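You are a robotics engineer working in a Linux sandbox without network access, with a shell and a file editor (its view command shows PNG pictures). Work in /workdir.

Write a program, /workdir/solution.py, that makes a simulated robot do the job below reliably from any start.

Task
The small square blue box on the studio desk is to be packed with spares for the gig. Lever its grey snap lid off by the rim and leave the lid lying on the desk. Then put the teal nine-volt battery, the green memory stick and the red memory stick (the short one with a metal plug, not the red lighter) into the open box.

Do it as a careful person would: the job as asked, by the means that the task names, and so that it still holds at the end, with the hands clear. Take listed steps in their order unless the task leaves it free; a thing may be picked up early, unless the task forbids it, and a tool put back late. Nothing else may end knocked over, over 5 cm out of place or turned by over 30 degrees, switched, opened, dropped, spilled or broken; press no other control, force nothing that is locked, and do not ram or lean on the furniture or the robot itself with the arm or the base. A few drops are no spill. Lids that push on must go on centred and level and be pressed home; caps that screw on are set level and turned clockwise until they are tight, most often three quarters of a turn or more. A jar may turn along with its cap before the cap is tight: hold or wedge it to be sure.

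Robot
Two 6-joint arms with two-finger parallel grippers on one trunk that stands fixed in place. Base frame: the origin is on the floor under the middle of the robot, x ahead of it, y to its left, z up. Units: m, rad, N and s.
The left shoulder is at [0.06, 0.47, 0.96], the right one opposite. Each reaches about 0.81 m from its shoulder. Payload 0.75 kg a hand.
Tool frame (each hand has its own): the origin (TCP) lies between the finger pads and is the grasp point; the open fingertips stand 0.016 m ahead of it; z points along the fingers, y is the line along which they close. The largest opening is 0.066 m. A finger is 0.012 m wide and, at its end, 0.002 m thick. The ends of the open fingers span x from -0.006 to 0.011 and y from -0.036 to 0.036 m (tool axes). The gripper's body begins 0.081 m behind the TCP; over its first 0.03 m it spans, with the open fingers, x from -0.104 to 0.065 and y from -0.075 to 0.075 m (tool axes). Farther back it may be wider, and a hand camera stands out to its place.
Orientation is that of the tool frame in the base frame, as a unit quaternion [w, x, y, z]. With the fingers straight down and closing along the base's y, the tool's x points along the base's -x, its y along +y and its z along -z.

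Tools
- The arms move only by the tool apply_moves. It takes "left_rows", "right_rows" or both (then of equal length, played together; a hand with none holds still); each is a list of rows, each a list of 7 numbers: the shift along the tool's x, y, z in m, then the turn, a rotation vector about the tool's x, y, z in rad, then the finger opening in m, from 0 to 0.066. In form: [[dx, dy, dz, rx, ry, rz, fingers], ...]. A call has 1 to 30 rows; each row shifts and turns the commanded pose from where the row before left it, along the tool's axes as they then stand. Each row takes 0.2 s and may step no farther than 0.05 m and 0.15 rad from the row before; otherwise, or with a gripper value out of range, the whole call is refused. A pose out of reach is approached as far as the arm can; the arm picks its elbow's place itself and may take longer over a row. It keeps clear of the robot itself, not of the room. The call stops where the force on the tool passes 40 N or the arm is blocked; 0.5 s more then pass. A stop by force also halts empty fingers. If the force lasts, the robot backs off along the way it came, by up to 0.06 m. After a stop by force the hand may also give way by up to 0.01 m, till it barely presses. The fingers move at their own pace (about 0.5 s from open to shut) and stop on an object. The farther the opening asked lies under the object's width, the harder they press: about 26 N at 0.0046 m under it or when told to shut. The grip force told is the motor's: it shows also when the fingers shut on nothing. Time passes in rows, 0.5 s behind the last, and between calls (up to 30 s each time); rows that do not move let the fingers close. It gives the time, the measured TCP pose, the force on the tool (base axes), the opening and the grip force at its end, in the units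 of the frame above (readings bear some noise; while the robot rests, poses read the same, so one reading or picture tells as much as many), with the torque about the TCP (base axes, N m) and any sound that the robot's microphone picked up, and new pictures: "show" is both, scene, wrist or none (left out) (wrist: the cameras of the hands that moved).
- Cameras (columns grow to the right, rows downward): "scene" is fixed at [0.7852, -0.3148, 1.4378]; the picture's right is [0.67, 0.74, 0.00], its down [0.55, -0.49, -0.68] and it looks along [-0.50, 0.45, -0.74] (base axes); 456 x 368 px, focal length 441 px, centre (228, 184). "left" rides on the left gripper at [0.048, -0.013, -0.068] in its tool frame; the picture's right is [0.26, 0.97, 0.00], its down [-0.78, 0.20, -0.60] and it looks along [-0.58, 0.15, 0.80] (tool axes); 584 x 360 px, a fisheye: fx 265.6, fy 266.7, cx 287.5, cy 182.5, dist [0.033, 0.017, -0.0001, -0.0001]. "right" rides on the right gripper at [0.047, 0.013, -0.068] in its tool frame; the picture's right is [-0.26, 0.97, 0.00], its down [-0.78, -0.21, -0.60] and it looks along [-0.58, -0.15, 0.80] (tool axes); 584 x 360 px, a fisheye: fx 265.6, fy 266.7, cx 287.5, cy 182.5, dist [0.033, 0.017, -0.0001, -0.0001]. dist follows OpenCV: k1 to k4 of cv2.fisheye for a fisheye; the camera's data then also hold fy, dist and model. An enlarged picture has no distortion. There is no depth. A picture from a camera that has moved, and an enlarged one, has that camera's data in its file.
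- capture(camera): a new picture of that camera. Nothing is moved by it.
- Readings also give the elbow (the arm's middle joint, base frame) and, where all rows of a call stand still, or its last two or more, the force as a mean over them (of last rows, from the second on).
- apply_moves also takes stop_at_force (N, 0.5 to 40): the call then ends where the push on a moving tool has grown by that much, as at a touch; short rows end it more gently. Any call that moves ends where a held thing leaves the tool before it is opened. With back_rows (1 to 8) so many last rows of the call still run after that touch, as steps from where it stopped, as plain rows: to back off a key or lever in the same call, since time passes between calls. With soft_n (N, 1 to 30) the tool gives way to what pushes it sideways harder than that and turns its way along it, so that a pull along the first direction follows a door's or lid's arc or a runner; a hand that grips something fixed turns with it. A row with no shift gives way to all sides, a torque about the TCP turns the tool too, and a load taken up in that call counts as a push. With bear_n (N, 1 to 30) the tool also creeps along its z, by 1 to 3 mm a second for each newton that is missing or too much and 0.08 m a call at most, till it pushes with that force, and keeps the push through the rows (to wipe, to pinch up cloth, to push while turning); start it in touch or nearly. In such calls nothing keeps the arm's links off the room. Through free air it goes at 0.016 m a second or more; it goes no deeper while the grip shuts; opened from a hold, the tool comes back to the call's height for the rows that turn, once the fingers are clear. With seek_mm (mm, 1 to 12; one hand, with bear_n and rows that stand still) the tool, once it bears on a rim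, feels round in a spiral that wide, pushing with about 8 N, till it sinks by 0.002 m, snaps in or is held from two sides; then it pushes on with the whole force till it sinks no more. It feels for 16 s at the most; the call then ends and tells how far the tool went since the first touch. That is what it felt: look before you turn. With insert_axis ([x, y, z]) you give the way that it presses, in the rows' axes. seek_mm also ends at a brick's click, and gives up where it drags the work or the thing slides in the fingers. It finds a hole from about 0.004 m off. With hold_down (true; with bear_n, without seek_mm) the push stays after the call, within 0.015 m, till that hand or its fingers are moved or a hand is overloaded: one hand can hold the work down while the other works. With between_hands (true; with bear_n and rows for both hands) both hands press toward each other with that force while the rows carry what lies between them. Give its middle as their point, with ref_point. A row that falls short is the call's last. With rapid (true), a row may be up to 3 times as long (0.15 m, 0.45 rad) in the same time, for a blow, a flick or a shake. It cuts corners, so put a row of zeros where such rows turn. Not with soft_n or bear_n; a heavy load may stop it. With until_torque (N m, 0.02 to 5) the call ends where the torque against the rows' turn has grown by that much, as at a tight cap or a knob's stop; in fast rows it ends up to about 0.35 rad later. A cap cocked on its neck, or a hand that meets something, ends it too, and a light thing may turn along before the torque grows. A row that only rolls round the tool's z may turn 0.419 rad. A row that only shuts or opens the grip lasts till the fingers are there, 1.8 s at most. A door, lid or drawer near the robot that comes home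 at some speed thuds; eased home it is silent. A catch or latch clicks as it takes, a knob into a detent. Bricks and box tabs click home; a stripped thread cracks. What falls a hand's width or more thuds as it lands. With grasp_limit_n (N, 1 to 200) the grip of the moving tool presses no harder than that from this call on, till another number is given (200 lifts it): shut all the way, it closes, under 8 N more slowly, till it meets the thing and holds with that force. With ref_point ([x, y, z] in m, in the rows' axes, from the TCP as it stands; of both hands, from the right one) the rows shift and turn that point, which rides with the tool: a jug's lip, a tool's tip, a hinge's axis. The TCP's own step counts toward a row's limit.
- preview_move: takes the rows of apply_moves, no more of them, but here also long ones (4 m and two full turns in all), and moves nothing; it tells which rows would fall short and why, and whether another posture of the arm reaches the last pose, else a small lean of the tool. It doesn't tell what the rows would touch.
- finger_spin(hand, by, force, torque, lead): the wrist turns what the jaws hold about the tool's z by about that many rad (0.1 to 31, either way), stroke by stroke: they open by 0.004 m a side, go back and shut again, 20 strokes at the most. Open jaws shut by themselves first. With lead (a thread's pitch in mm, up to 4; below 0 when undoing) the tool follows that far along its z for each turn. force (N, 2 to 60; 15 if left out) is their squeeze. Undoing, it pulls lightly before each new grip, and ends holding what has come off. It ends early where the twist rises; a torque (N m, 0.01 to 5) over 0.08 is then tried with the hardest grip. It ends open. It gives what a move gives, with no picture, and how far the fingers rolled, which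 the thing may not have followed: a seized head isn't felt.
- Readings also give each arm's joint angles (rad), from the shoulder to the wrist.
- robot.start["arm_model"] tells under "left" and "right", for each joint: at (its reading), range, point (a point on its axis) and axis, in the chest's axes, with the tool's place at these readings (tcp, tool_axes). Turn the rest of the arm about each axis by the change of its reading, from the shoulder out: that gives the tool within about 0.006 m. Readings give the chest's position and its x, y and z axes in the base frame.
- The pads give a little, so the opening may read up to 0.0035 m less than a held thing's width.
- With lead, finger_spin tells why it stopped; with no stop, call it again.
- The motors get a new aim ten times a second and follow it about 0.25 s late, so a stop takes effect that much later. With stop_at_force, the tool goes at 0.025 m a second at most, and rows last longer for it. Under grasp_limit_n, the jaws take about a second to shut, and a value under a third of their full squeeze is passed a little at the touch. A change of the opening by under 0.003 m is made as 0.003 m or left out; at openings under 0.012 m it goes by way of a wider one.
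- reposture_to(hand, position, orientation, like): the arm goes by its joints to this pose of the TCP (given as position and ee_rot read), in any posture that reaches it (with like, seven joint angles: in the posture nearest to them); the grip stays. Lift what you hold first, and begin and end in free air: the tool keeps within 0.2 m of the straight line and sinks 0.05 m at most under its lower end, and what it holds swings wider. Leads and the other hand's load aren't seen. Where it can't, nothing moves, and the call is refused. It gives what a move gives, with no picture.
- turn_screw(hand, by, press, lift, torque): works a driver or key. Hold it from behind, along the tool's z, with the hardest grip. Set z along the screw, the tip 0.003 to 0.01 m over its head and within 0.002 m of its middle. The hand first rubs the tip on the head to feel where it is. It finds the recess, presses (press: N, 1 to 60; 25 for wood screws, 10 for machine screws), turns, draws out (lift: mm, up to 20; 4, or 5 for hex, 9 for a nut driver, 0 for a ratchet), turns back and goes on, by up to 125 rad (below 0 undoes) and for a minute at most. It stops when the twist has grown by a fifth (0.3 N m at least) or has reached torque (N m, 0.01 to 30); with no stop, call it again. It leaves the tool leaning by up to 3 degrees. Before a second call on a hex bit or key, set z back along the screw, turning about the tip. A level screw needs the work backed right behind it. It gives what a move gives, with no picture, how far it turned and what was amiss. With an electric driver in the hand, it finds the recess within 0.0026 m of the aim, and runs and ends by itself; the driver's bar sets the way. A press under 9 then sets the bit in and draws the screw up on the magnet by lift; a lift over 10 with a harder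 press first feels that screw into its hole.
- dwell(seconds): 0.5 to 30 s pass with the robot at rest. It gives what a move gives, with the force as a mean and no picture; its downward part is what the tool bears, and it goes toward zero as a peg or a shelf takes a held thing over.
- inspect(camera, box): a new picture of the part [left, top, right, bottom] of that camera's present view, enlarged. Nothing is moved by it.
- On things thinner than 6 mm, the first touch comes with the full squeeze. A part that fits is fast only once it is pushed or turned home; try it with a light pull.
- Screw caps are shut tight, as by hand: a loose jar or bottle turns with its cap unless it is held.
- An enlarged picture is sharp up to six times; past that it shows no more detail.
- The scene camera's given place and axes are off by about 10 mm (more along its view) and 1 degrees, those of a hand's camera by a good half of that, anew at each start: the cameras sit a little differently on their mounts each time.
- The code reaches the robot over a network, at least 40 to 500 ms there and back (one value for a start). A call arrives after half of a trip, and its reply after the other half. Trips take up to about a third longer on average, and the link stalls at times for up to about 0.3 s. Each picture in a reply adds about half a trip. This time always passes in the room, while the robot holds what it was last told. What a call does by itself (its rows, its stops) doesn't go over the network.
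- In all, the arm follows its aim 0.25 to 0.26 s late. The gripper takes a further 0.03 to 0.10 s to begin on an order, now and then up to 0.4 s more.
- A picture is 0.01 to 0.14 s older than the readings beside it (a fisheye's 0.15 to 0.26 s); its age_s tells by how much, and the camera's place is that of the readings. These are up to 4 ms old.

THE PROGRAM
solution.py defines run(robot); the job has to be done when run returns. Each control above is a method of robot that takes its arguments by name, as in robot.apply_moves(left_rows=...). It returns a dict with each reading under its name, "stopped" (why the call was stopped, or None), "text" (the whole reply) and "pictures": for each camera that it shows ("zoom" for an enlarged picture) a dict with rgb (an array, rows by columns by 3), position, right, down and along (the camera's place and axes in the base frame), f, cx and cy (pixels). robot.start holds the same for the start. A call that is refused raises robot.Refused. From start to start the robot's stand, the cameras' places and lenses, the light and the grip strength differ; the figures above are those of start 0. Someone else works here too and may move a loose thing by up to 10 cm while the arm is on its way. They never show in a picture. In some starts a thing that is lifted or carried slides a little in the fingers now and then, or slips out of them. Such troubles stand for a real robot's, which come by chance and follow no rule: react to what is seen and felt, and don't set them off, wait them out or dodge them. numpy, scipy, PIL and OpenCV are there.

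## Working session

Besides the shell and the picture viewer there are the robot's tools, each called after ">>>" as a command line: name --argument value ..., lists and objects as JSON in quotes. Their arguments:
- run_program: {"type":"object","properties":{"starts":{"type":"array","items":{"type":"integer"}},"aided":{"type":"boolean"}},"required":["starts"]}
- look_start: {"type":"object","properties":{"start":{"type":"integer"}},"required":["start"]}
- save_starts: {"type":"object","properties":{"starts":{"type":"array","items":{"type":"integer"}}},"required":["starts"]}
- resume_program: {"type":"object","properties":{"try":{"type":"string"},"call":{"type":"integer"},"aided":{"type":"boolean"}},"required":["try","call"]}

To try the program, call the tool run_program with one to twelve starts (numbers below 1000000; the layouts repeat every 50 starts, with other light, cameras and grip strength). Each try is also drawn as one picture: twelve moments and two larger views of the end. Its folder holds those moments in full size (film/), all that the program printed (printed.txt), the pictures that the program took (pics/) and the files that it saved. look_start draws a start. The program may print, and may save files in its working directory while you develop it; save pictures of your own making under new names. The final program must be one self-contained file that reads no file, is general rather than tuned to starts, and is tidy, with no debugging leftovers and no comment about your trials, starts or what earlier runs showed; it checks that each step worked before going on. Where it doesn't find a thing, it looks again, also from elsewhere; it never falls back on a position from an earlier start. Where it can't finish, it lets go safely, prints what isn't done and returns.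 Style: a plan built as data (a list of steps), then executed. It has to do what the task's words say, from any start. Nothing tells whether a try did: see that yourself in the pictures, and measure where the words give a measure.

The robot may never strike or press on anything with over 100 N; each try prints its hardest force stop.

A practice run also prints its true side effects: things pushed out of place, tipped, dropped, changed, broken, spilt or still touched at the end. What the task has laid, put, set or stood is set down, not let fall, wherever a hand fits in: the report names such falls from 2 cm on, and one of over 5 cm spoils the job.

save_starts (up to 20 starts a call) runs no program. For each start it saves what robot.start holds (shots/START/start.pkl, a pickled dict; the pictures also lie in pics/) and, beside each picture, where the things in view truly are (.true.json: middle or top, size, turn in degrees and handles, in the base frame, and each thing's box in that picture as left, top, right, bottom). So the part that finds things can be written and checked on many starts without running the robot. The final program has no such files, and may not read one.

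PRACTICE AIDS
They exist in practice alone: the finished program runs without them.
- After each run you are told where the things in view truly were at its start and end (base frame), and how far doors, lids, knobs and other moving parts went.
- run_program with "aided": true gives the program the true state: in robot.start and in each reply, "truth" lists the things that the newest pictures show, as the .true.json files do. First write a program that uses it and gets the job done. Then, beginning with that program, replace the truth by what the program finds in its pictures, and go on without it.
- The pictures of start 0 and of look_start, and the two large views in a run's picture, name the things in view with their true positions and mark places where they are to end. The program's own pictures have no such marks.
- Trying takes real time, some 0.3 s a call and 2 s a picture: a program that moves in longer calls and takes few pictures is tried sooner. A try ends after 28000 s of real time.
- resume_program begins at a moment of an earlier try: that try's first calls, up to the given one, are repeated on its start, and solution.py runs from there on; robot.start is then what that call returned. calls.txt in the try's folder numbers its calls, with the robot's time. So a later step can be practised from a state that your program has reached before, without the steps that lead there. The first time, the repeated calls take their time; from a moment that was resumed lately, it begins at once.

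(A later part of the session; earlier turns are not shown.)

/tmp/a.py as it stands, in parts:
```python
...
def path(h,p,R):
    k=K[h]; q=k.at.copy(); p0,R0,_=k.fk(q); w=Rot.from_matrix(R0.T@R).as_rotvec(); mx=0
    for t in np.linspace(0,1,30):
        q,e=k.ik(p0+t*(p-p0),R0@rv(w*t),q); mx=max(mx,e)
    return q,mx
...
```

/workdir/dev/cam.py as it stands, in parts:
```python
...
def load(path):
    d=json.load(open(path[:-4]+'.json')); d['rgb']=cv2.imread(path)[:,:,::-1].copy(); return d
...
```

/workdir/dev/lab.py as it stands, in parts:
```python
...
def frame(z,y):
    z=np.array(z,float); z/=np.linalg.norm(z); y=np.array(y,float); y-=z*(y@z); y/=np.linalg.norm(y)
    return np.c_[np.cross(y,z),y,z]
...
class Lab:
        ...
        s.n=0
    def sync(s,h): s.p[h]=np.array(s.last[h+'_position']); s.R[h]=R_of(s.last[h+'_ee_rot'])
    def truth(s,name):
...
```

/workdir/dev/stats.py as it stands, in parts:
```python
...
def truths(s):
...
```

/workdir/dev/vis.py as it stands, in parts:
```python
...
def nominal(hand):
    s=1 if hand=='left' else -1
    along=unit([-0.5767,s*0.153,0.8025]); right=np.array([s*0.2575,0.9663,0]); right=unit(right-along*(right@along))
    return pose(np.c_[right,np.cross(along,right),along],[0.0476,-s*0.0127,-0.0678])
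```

View /workdir/viz/t.png

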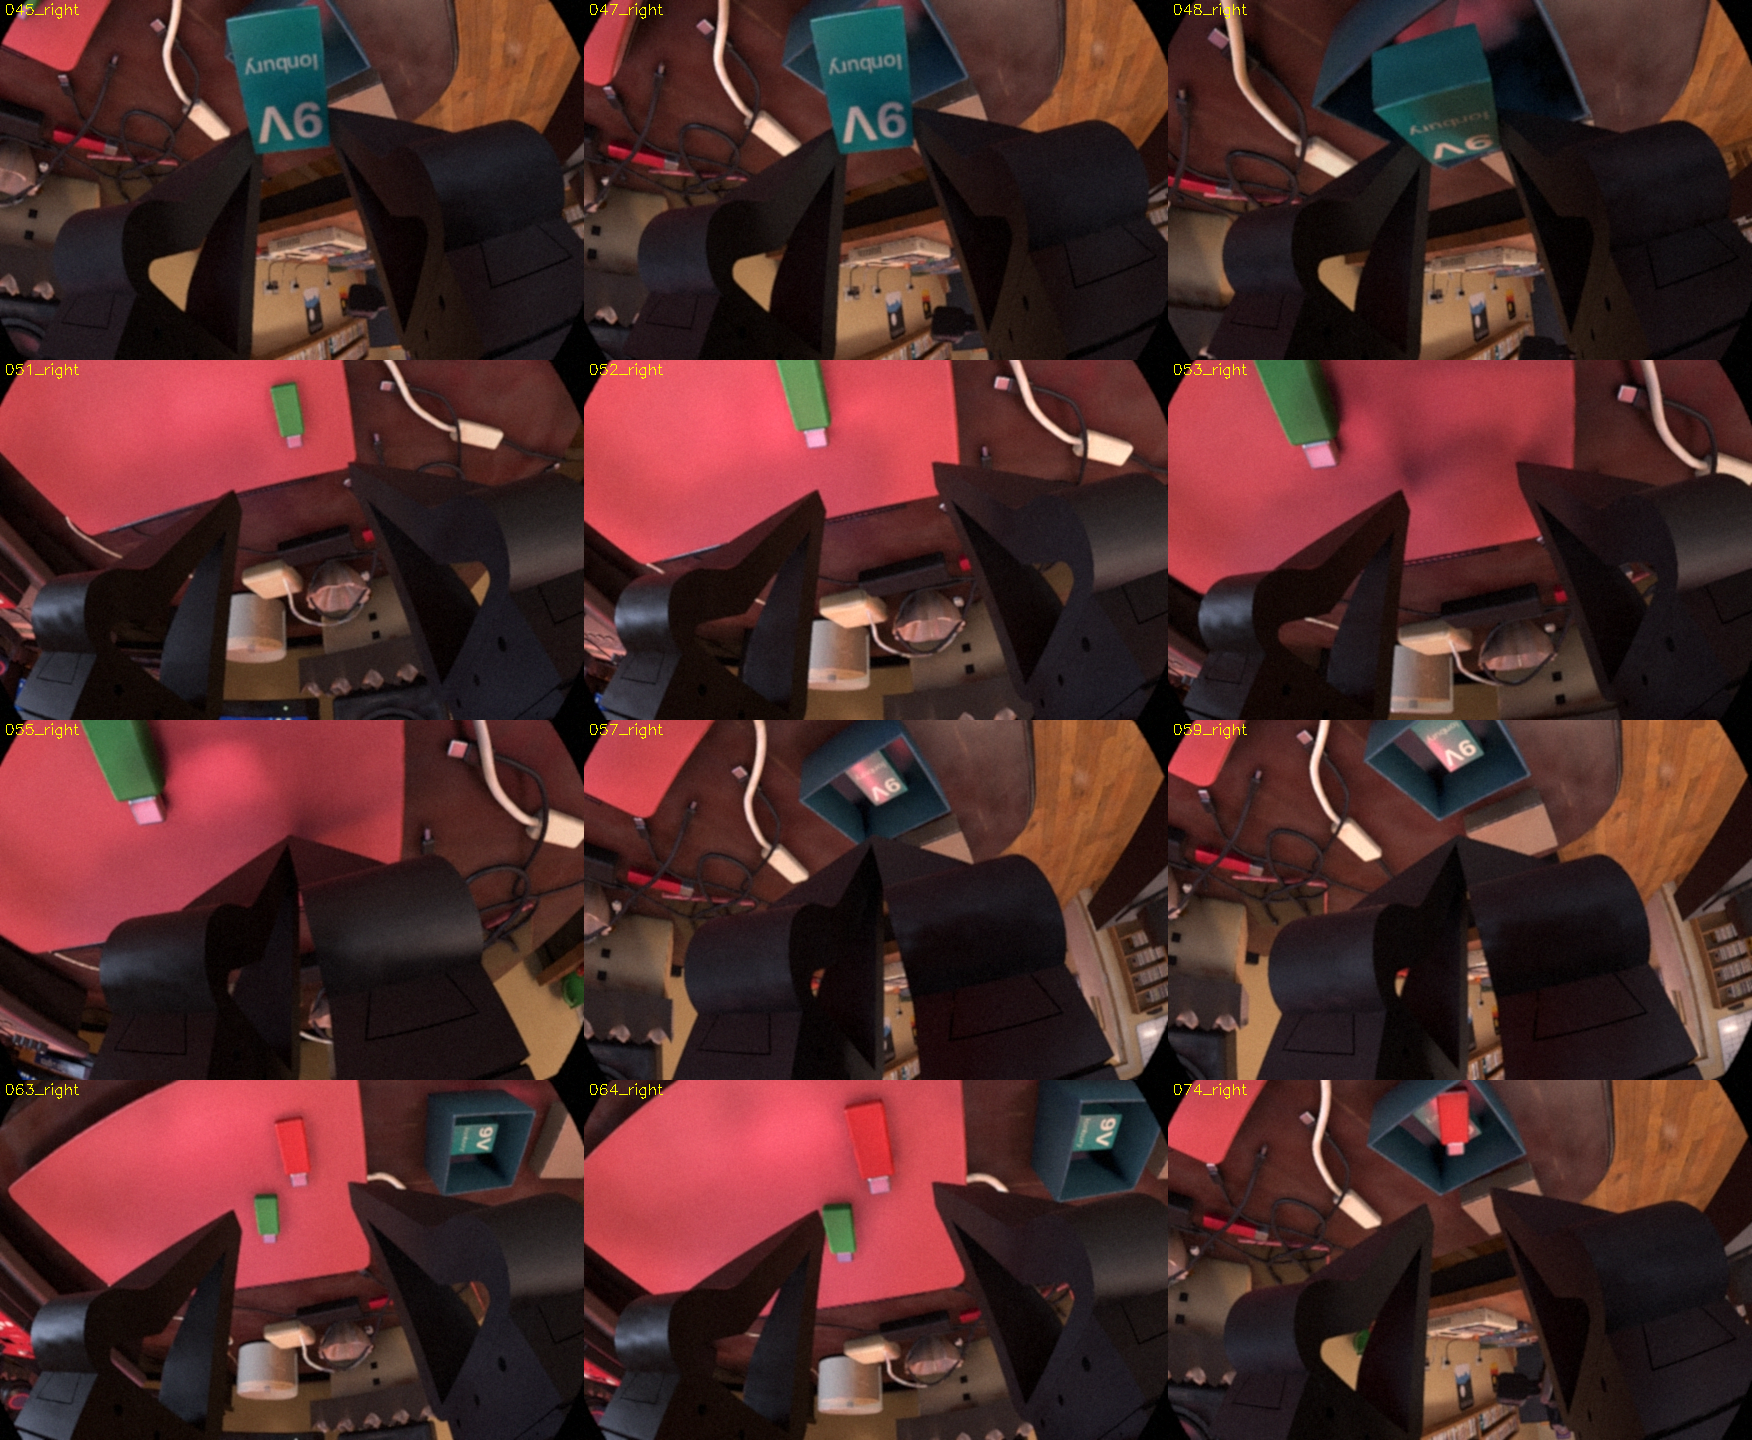

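```bash
cd /workdir; mkdir -p src; cat > src/a_vision.py <<'E'
"""Lever the lid off the blue box, lay it on the desk and pack the spares into the box.

Things are found by fitting block models to the pictures. Each hand works from what its own
camera sees, close to the target, since the joint readings alone are not exact enough.
"""
from collections import namedtuple

import cv2
import numpy as np
from scipy.optimize import least_squares
from scipy.spatial.transform import Rotation

# ---------------------------------------------------------------- geometry

UP = np.array([0.0, 0.0, 1.0])


def unit(v):
    v = np.asarray(v, float)
    return v / (np.linalg.norm(v, axis=-1, keepdims=True) + 1e-12)


def ramp(x, zero, one):
    return np.clip((x - zero) / (one - zero), 0, 1)


def turn(rotvec):
    return Rotation.from_rotvec(rotvec).as_matrix()


def yawed(degrees):
    return turn(np.radians(degrees) * UP)


def pose(rotation=None, position=(0, 0, 0)):
    T = np.eye(4)
    T[:3, :3] = np.eye(3) if rotation is None else rotation
    T[:3, 3] = position
    return T


def inverse(T):
    return pose(T[:3, :3].T, -T[:3, :3].T @ T[:3, 3])


def carry(T, points):
    return np.asarray(points) @ T[:3, :3].T + T[:3, 3]


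def shifted(T, by):
    return pose(T[:3, :3], T[:3, 3] + by)


def nudged(T, x):
    """T shifted by x[:3] and turned about its own origin by the rotation vector x[3:]."""
    return pose(turn(x[3:]) @ T[:3, :3], T[:3, 3] + x[:3])


def heading(T):
    return np.degrees(np.arctan2(T[1, 0], T[0, 0]))


def lean(T):
    return np.degrees(np.arccos(np.clip(T[2, 2], -1, 1)))


def upright(T):
    return pose(yawed(heading(T)), T[:3, 3])


def apart(A, B):
    return np.linalg.norm(A[:3, 3] - B[:3, 3])


def wrapped(degrees, period=360):
    return (degrees + period / 2) % period - period / 2


def grid(*axes):
    return np.stack(np.meshgrid(*axes, indexing="ij"), -1)


def cuboid(low, high):
    """A convex solid as (normals, offsets) of its bounding planes."""
    return np.vstack([np.eye(3), -np.eye(3)]), np.r_[high, -np.asarray(low, float)]


def moved_solid(T, solid):
    normals = solid[0] @ T[:3, :3].T
    return normals, solid[1] + normals @ T[:3, 3]


def ray_hits(eye, rays, solid):
    normals, offsets = solid
    rate = rays @ normals.T
    t = (offsets - normals @ eye) / np.where(abs(rate) < 1e-9, 1e-9, rate)
    return np.where(rate < 0, t, 0).max(-1) < np.where(rate >= 0, t, np.inf).min(-1)


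# ---------------------------------------------------------------- the things

# How well a pixel suits a colour, from log(R/G), log(G/B) and its brightness.
COLOURS = {
    "teal": lambda a, b, v: ramp(a, 0.3, -0.2) * ramp(abs(b), 0.25, 0.12) * ramp(v, 30, 55),
    "green": lambda a, b, v: ramp(a, 0.25, -0.05) * ramp(b, 0.12, 0.3),
    "red": lambda a, b, v: ramp(a, 0.45, 1.35) * ramp(abs(b), 0.4, 0.2) * ramp(v, 50, 85),
    "metal": lambda a, b, v: ramp(abs(a - 0.2), 0.75, 0.4) * ramp(b, 0.25, 0.1),
    "grey": lambda a, b, v: ramp(abs(a - 0.42), 0.5, 0.25) * ramp(abs(b - 0.15), 0.24, 0.1),
    "blue": lambda a, b, v: ramp(b + 0.25 * a, 0.02, -0.14) * ramp(v, 130, 90),
}


class Shape:
    """Coloured blocks (low corner, high corner, colour; in mm) as points on their edges and faces.

    The origin is the middle of the underside. The first block gives the telling colour.
    """

    def __init__(self, *blocks):
        self.colours = [colour for _, _, colour in blocks]
        self.blocks = [(np.array(low) / 1000, np.array(high) / 1000) for low, high, _ in blocks]
        self.size = np.max([b[1] for b in self.blocks], 0) - np.min([b[0] for b in self.blocks], 0)
        self.middle = self.size[2] / 2 * UP
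        self.corners = np.vstack([grid(*zip(*block)).reshape(-1, 3) for block in self.blocks])
        spacing, axes, edges, faces = self.size[0] / 15, np.eye(3), [], []
        for k, (low, high) in enumerate(self.blocks):
            mid, half = (low + high) / 2, np.diag(high - low) / 2
            for i, j, m in ((0, 1, 2), (1, 2, 0), (2, 0, 1)):
                along = self._steps(2 * half[i, i] / spacing)
                for s, t in grid((-1, 1), (-1, 1)).reshape(-1, 2):
                    edges += [(k, mid + s * half[j] + t * half[m] + u * half[i], axes[i], s * axes[j], t * axes[m])
                              for u in along]
                across = grid(self._steps(half[j, j] / spacing / 1.3), self._steps(half[m, m] / spacing / 1.3))
                faces += [(k, mid + s * half[i] + 0.9 * (u * half[j] + v * half[m]), s * axes[i])
                          for s in (-1, 1) for u, v in across.reshape(-1, 2)]
        edges = [e for e in edges if not self._covered(e[0], e[1])]
        faces = [f for f in faces if not self._covered(f[0], f[1])]
        _, self.edge, self.edge_way, self.edge_side_a, self.edge_side_b = map(np.array, zip(*edges))
        self.face_block, self.face, self.face_normal = map(np.array, zip(*faces))

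    @staticmethod
    def _steps(count):
        count = int(round(count))
        return (2 * np.arange(count) + 1) / max(count, 1) - 1

    def _covered(self, own, point):
        return any(k != own and (point > low - 1e-5).all() and (point < high + 1e-5).all()
                   for k, (low, high) in enumerate(self.blocks))

    def solids(self, T, margin=0.0):
        return [moved_solid(T, cuboid(low - margin, high + margin)) for low, high in self.blocks]

    def edges_facing(self, eye):
        """Which edge points show from these eyes: outlines, and creases between faces in plain view."""
        view = unit(eye[..., None, :] - self.edge)
        a, b = (view * self.edge_side_a).sum(-1), (view * self.edge_side_b).sum(-1)
        return (a * b < 0) | (np.minimum(a, b) > 0.25)


def stick(colour):
    return Shape(((-26, -9, 0), (14, 9, 8), colour), ((14, -6, 1.7), (26, 6, 6.3), "metal"))


SHUT_BOX = Shape(((-36, -36, 42), (36, 36, 64), "grey"), ((-35, -35, 0), (35, 35, 42), "blue"))
OPEN_BOX = Shape(((-35, -35, 0), (35, 35, 42), "blue"), ((-33, -33, 42.1), (33, 33, 42.2), "blue"))
LID = Shape(((-36, -36, 0), (36, 36, 22), "grey"))
BATTERY = Shape(((-22.5, -13, 0), (22.5, 13, 17), "teal"))
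BATTERY_ON_EDGE = Shape(((-22.5, -8.5, 0), (22.5, 8.5, 26), "teal"))
GREEN_STICK, RED_STICK = stick("green"), stick("red")

# ---------------------------------------------------------------- the gripper

TIP_Z, TIP_BACK, TIP_FRONT = 0.016, -0.0025, 0.0078
TIP = np.array([(TIP_BACK + TIP_FRONT) / 2, 0, TIP_Z])
FLARE_FRONT, FLARE_BACK, FLARE_OUT, FLARE_IN = 0.198, 0.347, 0.436, 0.09


def finger_solids(opening, margin=0.0015):
    solids = []
    for s in (-1, 1):
        normals = np.array([[0, -s, -FLARE_IN], [0, s, FLARE_OUT], [1, 0, FLARE_FRONT],
                            [-1, 0, FLARE_BACK], [0, 0, 1]])
        offsets = np.array([-opening / 2, opening / 2 + 0.0005, TIP_FRONT, -TIP_BACK, 0])
        near, far = sorted([s * (opening / 2 + 0.002), s * (opening / 2 + 0.036)])
        solids += [(normals, offsets + normals[:, 2] * TIP_Z + margin),
                   cuboid([-0.03, near, -0.09], [0.03, far, -0.034])]
    return solids


def finger_outline(opening, eye):
    """Points and directions along those edges of the fingertips that the hand's camera sees."""
    lines = []
    for s in (-1, 1):
        front, back = (np.array([x, opening / 2 - 0.0001, TIP_Z]) for x in (TIP_FRONT, TIP_BACK))
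        outer, inner = np.array([FLARE_FRONT, FLARE_OUT, -1]), np.array([-FLARE_BACK, FLARE_IN, -1])
        ridge = front + [0, 0.0003, 0]
        own = [(ridge + 0.002 * outer, ridge + 0.025 * outer, 14)]
        if s * eye[1] < opening / 2 - 0.008:
            own += [(0.85 * front + 0.15 * back, 0.15 * front + 0.85 * back, 8),
                    (back + 0.002 * inner, back + 0.035 * inner, 14)]
        lines += [(p * [1, s, 1], q * [1, s, 1], n) for p, q, n in own]
    return (np.vstack([np.linspace(p, q, n) for p, q, n in lines]),
            np.vstack([np.tile(unit(q - p), (n, 1)) for p, q, n in lines]))


# ---------------------------------------------------------------- pictures

class View:
    """A picture, its lens, the camera's pose and a mask of what is not hidden in it."""

    def __init__(self, picture):
        rgb = np.asarray(picture["rgb"], np.float32)
        self.size = np.array(rgb.shape[1::-1])
        self.focal = np.array([picture["f"], picture.get("fy", picture["f"])], float)
        self.centre = np.array([picture["cx"], picture["cy"]], float)
        self.fisheye = np.array(picture["dist"], float) if picture.get("model") == "fisheye" else None
        u, _, v = np.linalg.svd(np.array([picture["right"], picture["down"], picture["along"]], float).T)
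        self.pose = pose(u @ v, picture["position"])
        self.tone = cv2.GaussianBlur(np.sqrt(rgb + 4), (0, 0), 0.7)
        smooth = cv2.GaussianBlur(rgb, (0, 0), 1.0)
        r, g, b = np.log(smooth + 8).transpose(2, 0, 1)
        self.hue = (r - g, g - b, smooth.mean(2))
        self.colour = {name: suits(*self.hue).astype(np.float32) for name, suits in COLOURS.items()}
        self.clear = np.zeros(rgb.shape[:2], np.float32)
        self.clear[3:-3, 3:-3] = 1
        if self.fisheye is not None:
            self.clear *= np.linalg.norm((self._pixels(1) - self.centre) / self.focal, axis=-1) < 1.13

    def _pixels(self, stride):
        return grid(*(np.arange((stride - 1) / 2, n, stride) for n in self.size)).transpose(1, 0, 2)

    def _bent(self, angle):
        return 1 + sum(k * angle ** (2 * i + 2) for i, k in enumerate(self.fisheye) if abs(k) > 1e-3)

    def hide(self, solids):
        """Masks out solids, given in the base frame."""
        rays = self.rays(self._pixels(2)) @ self.pose[:3, :3].T
        hidden = np.any([ray_hits(self.pose[:3, 3], rays, solid) for solid in solids], 0)
        self.clear *= 1 - cv2.resize(hidden.astype(np.uint8), tuple(self.size), interpolation=cv2.INTER_NEAREST)

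    def project(self, points):
        """Pixels of points given in the camera's frame."""
        if self.fisheye is None:
            return self.centre + self.focal * points[..., :2] / np.maximum(points[..., 2:], 1e-4)
        radius = np.hypot(points[..., :1], points[..., 1:2]) + 1e-12
        angle = np.arctan2(radius, points[..., 2:])
        return self.centre + self.focal * points[..., :2] * (angle * self._bent(angle) / radius)

    def pixels_of(self, points):
        """Pixels of points given in the base frame."""
        return self.project(carry(inverse(self.pose), points))

    def rays(self, pixels):
        q = (pixels - self.centre) / self.focal
        if self.fisheye is None:
            return unit(np.concatenate([q, np.ones_like(q[..., :1])], -1))
        angle = radius = np.linalg.norm(q, axis=-1, keepdims=True) + 1e-12
        for _ in range(6):
            angle = radius / self._bent(angle)
        return np.concatenate([q / radius * np.sin(angle), np.cos(angle)], -1)

    @staticmethod
    def sample(image, pixels):
        flat = np.asarray(pixels, np.float32).reshape(-1, 2)
        padded = np.concatenate([flat, np.zeros((-len(flat) % 1024, 2), np.float32)]).reshape(-1, 1024, 2)
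        values = cv2.remap(image, padded, None, cv2.INTER_LINEAR, borderMode=cv2.BORDER_REPLICATE)
        return values.reshape((-1,) + image.shape[2:])[:len(flat)].reshape(pixels.shape[:-1] + image.shape[2:])

    def edge_pixels(self, points, ways):
        """Pixels of edge points (camera's frame), and the edges' normals in the picture."""
        pixels = self.project(points)
        along = unit(self.project(points + 1e-4 * ways) - pixels)
        return pixels, along[..., ::-1] * [-1, 1]

    def step_across(self, pixels, normals, gap):
        a, b = self.sample(self.tone, pixels + gap * normals), self.sample(self.tone, pixels - gap * normals)
        return np.linalg.norm(a - b, axis=-1)

    def nearest_edges(self, pixels, normals, reach):
        """Where the likeliest edge lies along each normal, and how strong it is."""
        s = np.arange(-reach - 1.5, reach + 1.51, 0.5)
        line = pixels[:, None] + s[None, :, None] * normals[:, None]
        along = normals[:, None, ::-1] * [1, -1]
        profile = sum(self.sample(self.tone, line + side * along) for side in (-1.5, 0, 1.5)) / 3
        slope, s = np.linalg.norm(profile[:, 4:] - profile[:, :-4], axis=2), s[2:-2]
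        peak = (slope[:, 1:-1] >= slope[:, :-2]) & (slope[:, 1:-1] >= slope[:, 2:])
        best = (peak * np.sqrt(slope[:, 1:-1]) * np.exp(-0.5 * (s[1:-1] / reach) ** 2)).argmax(1) + 1
        before, at, after = (slope[np.arange(len(best)), best + k] for k in (-1, 0, 1))
        offset = s[best] + np.clip(0.25 * (before - after) / (before - 2 * at + after - 1e-9), -0.25, 0.25)
        return pixels + offset[:, None] * normals, at * peak.any(1)


def fit_mount(shots, nominal):
    """The camera's pose on the hand, from (view, opening) pairs that show the fingertips."""
    span = np.arange(-0.017, 0.0171, 0.001)
    offsets, rotation, score = grid(span, span, span[::2]).reshape(-1, 3), nominal[:3, :3], 0
    for view, opening in shots:
        points, ways = (a[::2] for a in finger_outline(opening, nominal[:3, 3]))
        pixels, normals = view.edge_pixels((points - nominal[:3, 3] - offsets[:, None]) @ rotation, ways @ rotation)
        score = score + np.sqrt(np.minimum(view.step_across(pixels, normals, 2.0), 5)).mean(1)
    x = np.r_[offsets[np.argmax(score)], 0, 0, 0]
    for reach in (5, 3, 2, 1.5):
        mount, matches, total = nudged(nominal, x), [], 0
        for view, opening in shots:
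            points, ways = finger_outline(opening, mount[:3, 3])
            pixels, normals = view.edge_pixels(carry(inverse(mount), points), ways @ mount[:3, :3])
            found, strength = view.nearest_edges(pixels, normals, reach)
            matches.append((view, *(a[strength > 0.5] for a in (points, found, normals))))
            total += len(points)

        def misses(x):
            back = inverse(nudged(nominal, x))
            return np.concatenate([((view.project(carry(back, p)) - q) * n).sum(1) for view, p, q, n in matches]
                                  + [40 * x[3:]])

        result = least_squares(misses, x, loss="cauchy", f_scale=reach / 4, x_scale=[1e-3] * 3 + [1e-2] * 3)
        x = result.x
    return nudged(nominal, x), (abs(result.fun[:-3]) < 0.7).sum() / total


# ---------------------------------------------------------------- finding things in a picture

Sighting = namedtuple("Sighting", "shape pose edges colour shown")
Spread = namedtuple("Spread", "side height tilt yaw")
WORK_AREA = grid(np.arange(0.2, 0.8, 0.003), np.arange(-0.5, 0.5, 0.003), [0.0])[:, :, 0]


def evidence(view, shape, rotations, middles, gap):
    """For many poses at once: how well edges and colours bear the shape out, and how much of it shows."""
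    rotations, middles = view.pose[:3, :3].T @ rotations, carry(inverse(view.pose), middles)
    eyes = shape.middle - np.einsum("ni,nij->nj", middles, rotations)
    turned = lambda vectors: vectors @ rotations.transpose(0, 2, 1)

    pixels = view.project(turned(shape.face - shape.middle) + middles[:, None])
    facing = np.maximum((unit(eyes[:, None] - shape.face) * shape.face_normal).sum(-1), 0)
    seen = facing * view.sample(view.clear, pixels)
    suits = np.choose(shape.face_block, [view.sample(view.colour[name], pixels) for name in shape.colours])
    colour = (seen * suits).sum(1) / (seen.sum(1) + 1e-6)
    shown = seen.sum(1) / facing.sum(1)

    some = slice(None, None, 2)
    pixels, normals = view.edge_pixels(turned(shape.edge[some] - shape.middle) + middles[:, None],
                                       turned(shape.edge_way[some]))
    seen = shape.edges_facing(eyes)[:, some] * view.sample(view.clear, pixels)
    steps = np.sqrt(np.minimum(view.step_across(pixels, normals, gap) / 4, 1))
    return (seen * steps).sum(1) / (seen.sum(1) + 3), colour, shown


def anneal(view, shape, guess, spread, rng):
    """A rough pose near the guess, by drawing ever closer around the best poses so far."""
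    middle = carry(guess, shape.middle)
    sight = middle - view.pose[:3, 3]
    sigma = np.array([spread.side, spread.side, spread.height, spread.tilt, spread.tilt, spread.yaw])
    ways = np.array([[1, 0, 0], [0, 1, 0], unit(sight) / max(abs(unit(sight)[2]), 0.4)])
    best = np.zeros((1, 6))
    for scale, count in ((1, 500), (0.5, 250), (0.3, 200), (0.15, 150), (0.08, 120)):
        x = np.vstack([best, best[rng.integers(len(best), size=count)] + scale * rng.normal(size=(count, 6))])
        d = x * sigma
        rotations = turn(d[:, 3:] * [1, 1, 0]) @ turn(d[:, 3:] * UP) @ guess[:3, :3]
        middles = middle + d[:, :3] @ ways
        gap = max(1.3, 0.6 * scale * spread.side * view.focal[0] / np.linalg.norm(sight))
        edges, colour, shown = evidence(view, shape, rotations, middles, gap)
        merit = (edges + colour) * shown ** 0.15 - 0.015 * (x[:, 2:5] ** 2).sum(1)
        order = np.argsort(-merit)[:max(3, int(20 * scale))]
        best, top = x[order], order[0]
    return pose(rotations[top], middles[top] - rotations[top] @ shape.middle), merit[top]


def refine(view, shape, rough, level, spread):
    """Fits the shape's edges to the picture's; its tilt is held loosely to that of `level`."""
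    centred, back = rough @ pose(None, shape.middle), inverse(view.pose)
    at = lambda x: nudged(centred, x) @ pose(None, -shape.middle)
    x, matched = np.zeros(6), np.zeros(1)
    for reach in (4, 2.5, 1.5):
        seen_as = back @ at(x)
        pixels, normals = view.edge_pixels(carry(seen_as, shape.edge), shape.edge_way @ seen_as[:3, :3].T)
        usable = shape.edges_facing(inverse(seen_as)[:3, 3]) & (view.sample(view.clear, pixels) > 0.99)
        if usable.sum() < 12:
            return Sighting(shape, rough, 0.0, 0.0, 0.0)
        points, normals = shape.edge[usable], normals[usable]
        found, strength = view.nearest_edges(pixels[usable], normals, reach)
        weight = ramp(strength, 0.25, 1.0)

        def misses(x):
            T = at(x)
            off = ((view.project(carry(back @ T, points)) - found) * normals).sum(1)
            return np.r_[off * weight, 15 * x[:3], 1.2 * (T[:3, 2] - level[:3, 2]) / spread.tilt]

        result = least_squares(misses, x, loss="soft_l1", f_scale=reach / 6, x_scale=[1e-3] * 3 + [1e-2] * 3)
        x, matched = result.x, weight * (abs(result.fun[:-6]) < 0.9 * weight)
    T = at(x)
    _, colour, shown = evidence(view, shape, T[None, :3, :3], carry(T, shape.middle)[None], 1.0)
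    return Sighting(shape, T, matched.mean(), colour[0], shown[0])


def worth(sighting):
    return sighting.edges * sighting.colour * sighting.shown ** 0.15


def likely_places(view, shape, floor, count=6):
    """Poses on the level `floor` where a patch of the shape's colour and size stands out."""
    pixels = view.pixels_of(WORK_AREA + (floor + shape.size[2]) * UP)
    clear = view.sample(view.clear, pixels)
    suits = view.sample(view.colour[shape.colours[0]], pixels) * clear
    blur = lambda image, width: cv2.GaussianBlur(image, (0, 0), width * shape.size[1] / 0.003)
    inner, outer = (blur(suits, width) / (blur(clear, width) + 0.1) for width in (0.3, 1.0))
    response = inner * (inner - outer)
    window = np.ones((2 * int(shape.size[0] / 0.009) + 1,) * 2, np.uint8)
    peaks = np.argwhere((response == cv2.dilate(response, window)) & (response > 0.01))
    peaks = peaks[np.argsort(-response[tuple(peaks.T)])][:count]
    return [pose(None, WORK_AREA[i, j] + floor * UP) for i, j in peaks]


def best_sighting(view, shape, guesses, spread):
    rng = np.random.default_rng(0)
    rough = sorted(((*anneal(view, shape, guess, spread, rng), guess) for guess in guesses), key=lambda r: -r[1])
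    return max((refine(view, shape, T, guess, spread) for T, _, guess in rough[:3]), key=worth, default=None)
E
cat > dev/draw.py <<'E'
import cv2,numpy as np
def draw(S,view,sightings,scale=1,rgb=None):
    im=np.clip(view.tone**2-4,0,255).astype(np.uint8)[:,:,::-1].copy() if rgb is None else np.asarray(rgb,np.uint8)[:,:,::-1].copy()
    im=cv2.resize(im,None,fx=scale,fy=scale,interpolation=cv2.INTER_CUBIC)
    m=cv2.resize((view.clear>.5).astype(np.uint8),None,fx=scale,fy=scale,interpolation=cv2.INTER_NEAREST)
    cs,_=cv2.findContours(m,cv2.RETR_LIST,cv2.CHAIN_APPROX_NONE); cv2.drawContours(im,cs,-1,(160,120,0),1)
    for k,s in enumerate(sightings):
        if s is None: continue
        sh=s.shape; T=s.pose
        ok=sh.edges_facing(S.carry(S.inverse(T),view.pose[:3,3]))
        uv=(view.pixels_of(S.carry(T,sh.edge[ok]))+.5)*scale-.5
        for u in uv: cv2.circle(im,tuple(int(k) for k in np.round(np.clip(u,-999,9999)*8)),6,(0,255,255),-1,cv2.LINE_AA,3)
        cv2.putText(im,f'{sh.colours[0]} e{s.edges:.2f} c{s.colour:.2f} s{s.shown:.2f}',(5,im.shape[0]-8-16*k),0,.5,(0,255,255),1)
    return im
E
cat > dev/t_scene.py <<'E'
import sys,pickle,time,numpy as np,cv2
sys.path[:0]=['/workdir/src','/workdir/dev']
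import a_vision as S
from stats import truths
from draw import draw
np.set_printoptions(precision=0,suppress=True,linewidth=200)
cam=sys.argv[1]
for s in range(int(sys.argv[2]),int(sys.argv[3])):
    st=pickle.load(open(f'shots/{s}/start.pkl','rb')); tr=truths(s)
    v=S.View(st['pictures'][cam]); out=[]; txt=''; t=time.time()
    if cam!='scene':
        q=st[cam+'_ee_rot']; H=S.pose(S.Rotation.from_quat(q[1:]+q[:1]).as_matrix(),st[cam+'_position'])
        v.hide([S.moved_solid(H,x) for x in S.finger_solids(0.066,0.004)])
    for n,sh,fl,sp in(('box',S.SHUT_BOX,.75,S.Spread(.012,.04,.03,.6)),('battery',S.BATTERY,.77,S.Spread(.006,.02,.03,1.2)),('green',S.GREEN_STICK,.77,S.Spread(.005,.02,.03,2.5)),('red',S.RED_STICK,.77,S.Spread(.005,.02,.03,2.5))):
        r=S.best_sighting(v,sh,S.likely_places(v,sh,fl),sp); out.append(r)
        if r is None: txt+=' | none'+' '*32; continue
        e=(r.pose[:3,3]-tr[n])*1e3
        txt+=f" | {'  ' if np.linalg.norm(e)<50 else 'XX'}{e[0]:4.0f}{e[1]:5.0f}{e[2]:4.0f} y{S.wrapped(S.heading(r.pose),90 if n=='box' else 180 if n=='battery' else 360):4.0f} e{r.edges*100:3.0f} c{r.colour*100:3.0f}"
    print(f'{s:2d} {time.time()-t:.1f}s',txt)
    cv2.imwrite(f'/tmp/d_{cam}_{s}.png',draw(S,v,out,1,st['pictures'][cam]['rgb']))
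E
export OMP_NUM_THREADS=1 OPENBLAS_NUM_THREADS=1; python3 dev/t_scene.py scene 0 20 > /tmp/a.txt & python3 dev/t_scene.py scene 20 40 > /tmp/b.txt; wait; cat /tmp/a.txt /tmp/b.txt
```

```text
 0 0.8s  |     -7   11  -2 y   0 e 93 c 87 | XX -39   28 -69 y  -0 e 88 c 94 |    -20   21 -36 y  -0 e 84 c 91 | XX -29   25 -43 y  -4 e 87 c 97
 1 0.6s  |     14  -18  -2 y   1 e 93 c 91 | XX  -8  -43 -37 y  -1 e 83 c 91 | XX -18  -46 -53 y   0 e 92 c 93 | XX -18  -42 -43 y   0 e 86 c 96
 2 0.8s  | XX-148  -14 -26 y -13 e 58 c 74 |    -25   -3 -21 y  -1 e 96 c 92 |    -24    0 -25 y  -0 e 95 c100 |    -25   -0 -16 y  -0 e 80 c 71
 3 0.8s  |     -2   -7  14 y  -0 e 95 c 97 |    -21  -40 -20 y  -2 e 97 c 97 | XX -23  -45 -32 y  -2 e 94 c 92 | XX -35  -53 -40 y  -2 e 92 c 79
 4 0.8s  |     21    8  18 y  -1 e 92 c 94 | XX -26   35 -78 y  -1 e 90 c 94 |      4   21 -24 y  -1 e 74 c 94 |      4   16  -9 y  -2 e 95 c 79
 5 0.8s  |     -6  -12 -18 y   0 e 99 c 97 |    -11  -20 -20 y  -1 e 96 c 92 | XX -32  -62 -60 y  -2 e 96 c 91 | XX -40  -62 -61 y  -2 e 92 c 65
 6 0.8s  | XX 122  -46 -30 y  -1 e 57 c 97 | XX -28   16 -46 y  -0 e 88 c 94 | XX -27   20 -47 y  -0 e100 c100 | XX -44   19 -66 y  -2 e 70 c 82
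 7 0.6s  | XX -75  -69 -58 y  -0 e 44 c 78 |     -7    8 -20 y  -1 e 94 c 87 |    -18    5 -42 y  -1 e 93 c 93 | XX -36    0 -58 y  -3 e 85 c 98
 8 0.8s  |      1    7  -3 y  -0 e 92 c 72 |    -14  -21 -37 y  -2 e 89 c 65 | XX -24  -36 -62 y   1 e 88 c 27 | XX 270  125 -42 y 105 e 72 c 54
 9 0.7s  |    -24  -24 -11 y   1 e 90 c 93 | XX -39  -42 -41 y  -0 e 90 c 89 | XX -59  -51 -71 y   0 e 93 c 94 | XX -79  -61 -84 y  -1 e 91 c 90
10 0.8s  | XX -70 -116  15 y  -0 e 38 c 67 | XX   6   27 -43 y   0 e 99 c 75 | XX   9   39 -55 y   0 e 94 c 76 | XX   3   32 -48 y   1 e 88 c 53
11 0.8s  |     17    8  -2 y   0 e 96 c 89 |     10    6 -22 y   0 e 97 c 93 |      4   11 -37 y  -0 e 98 c 98 | XX -10   14 -53 y  -4 e 98 c 90
12 0.8s  |     15    3  12 y  -0 e 88 c 91 |      6    2  -6 y   1 e 96 c 88 |     -5    8 -29 y  -0 e 98 c 96 |     -7    7 -23 y  -2 e 86 c 85
13 0.7s  |     11   11   7 y   4 e 76 c 96 |     -2    6  -7 y  -1 e 99 c 88 |    -25   -8 -38 y  -1 e 88 c 98 | XX -56  -14 -47 y 179 e 80 c 67
14 0.6s  | XX 110  -71 -41 y   3 e 72 c 87 | XX -72  -22 -73 y  -1 e 88 c 84 | XX -48   -8 -45 y   0 e 95 c 98 | XX -47   -7 -35 y  -1 e 88 c100
15 0.6s  | XX 137  -65  42 y   3 e 45 c 93 | XX -40  -22 -26 y   1 e 90 c 85 | XX -45  -22 -41 y  -2 e 88 c 98 | XX -55  -21 -45 y  -4 e 96 c 95
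16 0.7s  |     18   -2   6 y   1 e 97 c 97 |     15  -26 -19 y  -1 e 96 c 95 |     14  -26 -26 y  -0 e 95 c 91 |      6  -33 -33 y   1 e 87 c 86
17 0.8s  |      1   -8  -4 y   0 e 96 c 95 | XX -13  -35 -38 y  -1 e 99 c 85 | XX -19  -47 -57 y  -1 e 94 c 91 | XX -29  -51 -62 y  -5 e 82 c 89
18 0.7s  |    -20   -3 -12 y   2 e 83 c 95 |    -32  -11 -34 y  -1 e 98 c 86 | XX -47  -20 -59 y  -0 e 85 c 97 | XX-139  -74-178 y  -1 e 64 c 80
19 0.7s  |     -4   13 -21 y  -1 e 94 c 92 | XX -26    6 -57 y  -2 e 88 c 92 | XX -22   11 -53 y  -0 e100 c100 | XX -34   13 -66 y  -4 e 90 c 72
20 0.8s  |     -9   11  -5 y  -1 e 96 c 88 |    -18    1 -13 y  -3 e 93 c 82 | XX -42  -32 -55 y  -2 e 89 c 86 | XX -56  -36 -61 y  -2 e 92 c 62
21 0.6s  |      8    3   6 y   0 e 88 c 88 |    -11  -14 -18 y  -3 e 93 c 64 | XX -47  -38 -62 y  -2 e 89 c 93 | XX -64  -42 -65 y  -1 e 81 c 80
22 0.8s  |     19   12  12 y  -1 e 39 c 86 |     20   17 -11 y  -1 e 96 c 84 | XX  29   40 -32 y   2 e 71 c 94 |     16   15  -9 y   0 e 94 c 84
23 0.8s  |     27   22   7 y   1 e 89 c 96 |     28   -5 -15 y   2 e 99 c 93 |     27   -8 -21 y   3 e 90 c 73 |     23   -9 -20 y   2 e 94 c 68
24 0.8s  |     25   23  -5 y   1 e 88 c 98 | XX  47  -36 -54 y  -1 e 97 c 83 | XX  53  -48 -68 y   0 e 93 c 66 |     35   -8 -33 y   0 e 94 c 74
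25 0.8s  | XX  72  349 -41 y  28 e 47 c 55 |     -2  -14 -35 y   1 e 94 c 85 | XX -13   -4 -58 y   2 e 69 c 88 | XX -22   -2 -66 y   0 e 82 c 59
26 0.7s  |      2   11  -5 y   1 e 94 c 91 | XX -19   24 -60 y  -1 e 85 c 97 | XX -13   29 -56 y  -1 e 86 c 97 | XX -19   29 -55 y  -2 e 84 c 74
27 0.8s  |     -9    8   6 y  -1 e100 c 92 |    -31   -7 -33 y  -3 e 89 c 89 | XX -33   -7 -46 y  -2 e 91 c 92 | XX -55  -14 -73 y  -4 e 75 c 81
28 0.8s  |      5   11 -10 y   1 e 97 c 99 |     12   16 -18 y  -0 e 94 c 96 |     17   27 -30 y   1 e 91 c 88 |      9   18 -20 y   1 e 95 c 92
29 0.7s  |     11    2   8 y   0 e 89 c 94 |      0    6 -14 y  -1 e 93 c 87 |    -12   19 -41 y   0 e 84 c 96 | XX -22   21 -43 y  -4 e 85 c 74
30 0.7s  | XX 113  -85 -22 y   4 e 58 c 95 |    -26  -27 -32 y   2 e 88 c 91 |    -26  -22 -36 y   1 e 96 c 98 | XX -36  -26 -42 y   3 e 86 c100
31 0.8s  |      9    1 -19 y   1 e 90 c 94 | XX  31  -21 -50 y   1 e 92 c 74 | XX  44  -28 -69 y  -1 e 93 c 59 | XX  26  -17 -48 y   0 e 91 c 71
32 0.8s  |     -7   -3  -5 y  -1 e 98 c 96 |    -20  -17 -23 y  -3 e 93 c 79 | XX -27  -31 -46 y  -2 e 91 c 91 | XX -39  -36 -56 y  -2 e 86 c 85
33 0.7s  |     -1    5  10 y  -0 e 89 c 80 |     -6    6   3 y  -0 e 95 c 73 |    -16   19 -15 y  -1 e 87 c 38 |    -20   18 -13 y  -1 e 85 c 31
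34 0.8s  | XX 266   50  17 y  17 e 62 c 98 |    -11  -28  -6 y  -1 e 87 c 88 | XX -27  -18 -38 y   1 e 93 c 97 |    -24  -24 -21 y   1 e 87 c 98
35 0.6s  |     -1    5 -11 y   2 e 82 c 94 |    -13   -4 -30 y  -1 e 91 c 87 | XX -32  -16 -65 y  -2 e 89 c 91 | XX -53  -23 -82 y  -2 e 86 c 90
36 0.7s  |    -11    4  -0 y   1 e 93 c 95 |    -10    4  -0 y   1 e 91 c 51 | XX -33   36 -56 y   2 e 73 c 88 | XX -48 -364 -18 y 178 e 62 c 89
37 0.8s  |     -9   -8   8 y   2 e 93 c 93 |    -19    5 -27 y   1 e 79 c 84 |    -24    3 -12 y-178 e 74 c 92 |    -18    2 -15 y   2 e 88 c 57
38 0.8s  |    -23   -4 -13 y   0 e 87 c 95 | XX -44   -8 -50 y  -0 e 94 c 91 | XX -41   -2 -47 y   1 e 98 c 99 | XX -48   -4 -50 y   1 e 87 c 98
39 0.7s  | XX-157  367   2 y  31 e 45 c 66 |     -7   10 -22 y   0 e 90 c 89 |     -9   16 -34 y   0 e 79 c 91 |    -15   17 -36 y  -0 e 85 c 53
```

```bash
cd /workdir; cat > /tmp/m.py <<'E'
import sys,pickle,numpy as np,cv2
sys.path[:0]=['/workdir/src','/workdir/dev']
import a_vision as S
rows=[]
for s in (2,6,10,25):
    st=pickle.load(open(f'shots/{s}/start.pkl','rb')); v=S.View(st['pictures']['scene'])
    rows.append(np.hstack([cv2.imread(f'/tmp/d_scene_{s}.png')]+[cv2.cvtColor((v.colour[c]*255).astype(np.uint8),cv2.COLOR_GRAY2BGR) for c in('grey','blue','red')]))
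cv2.imwrite('viz/t.png',np.vstack(rows))
E
python3 /tmp/m.py
```

```text
(no output)
```

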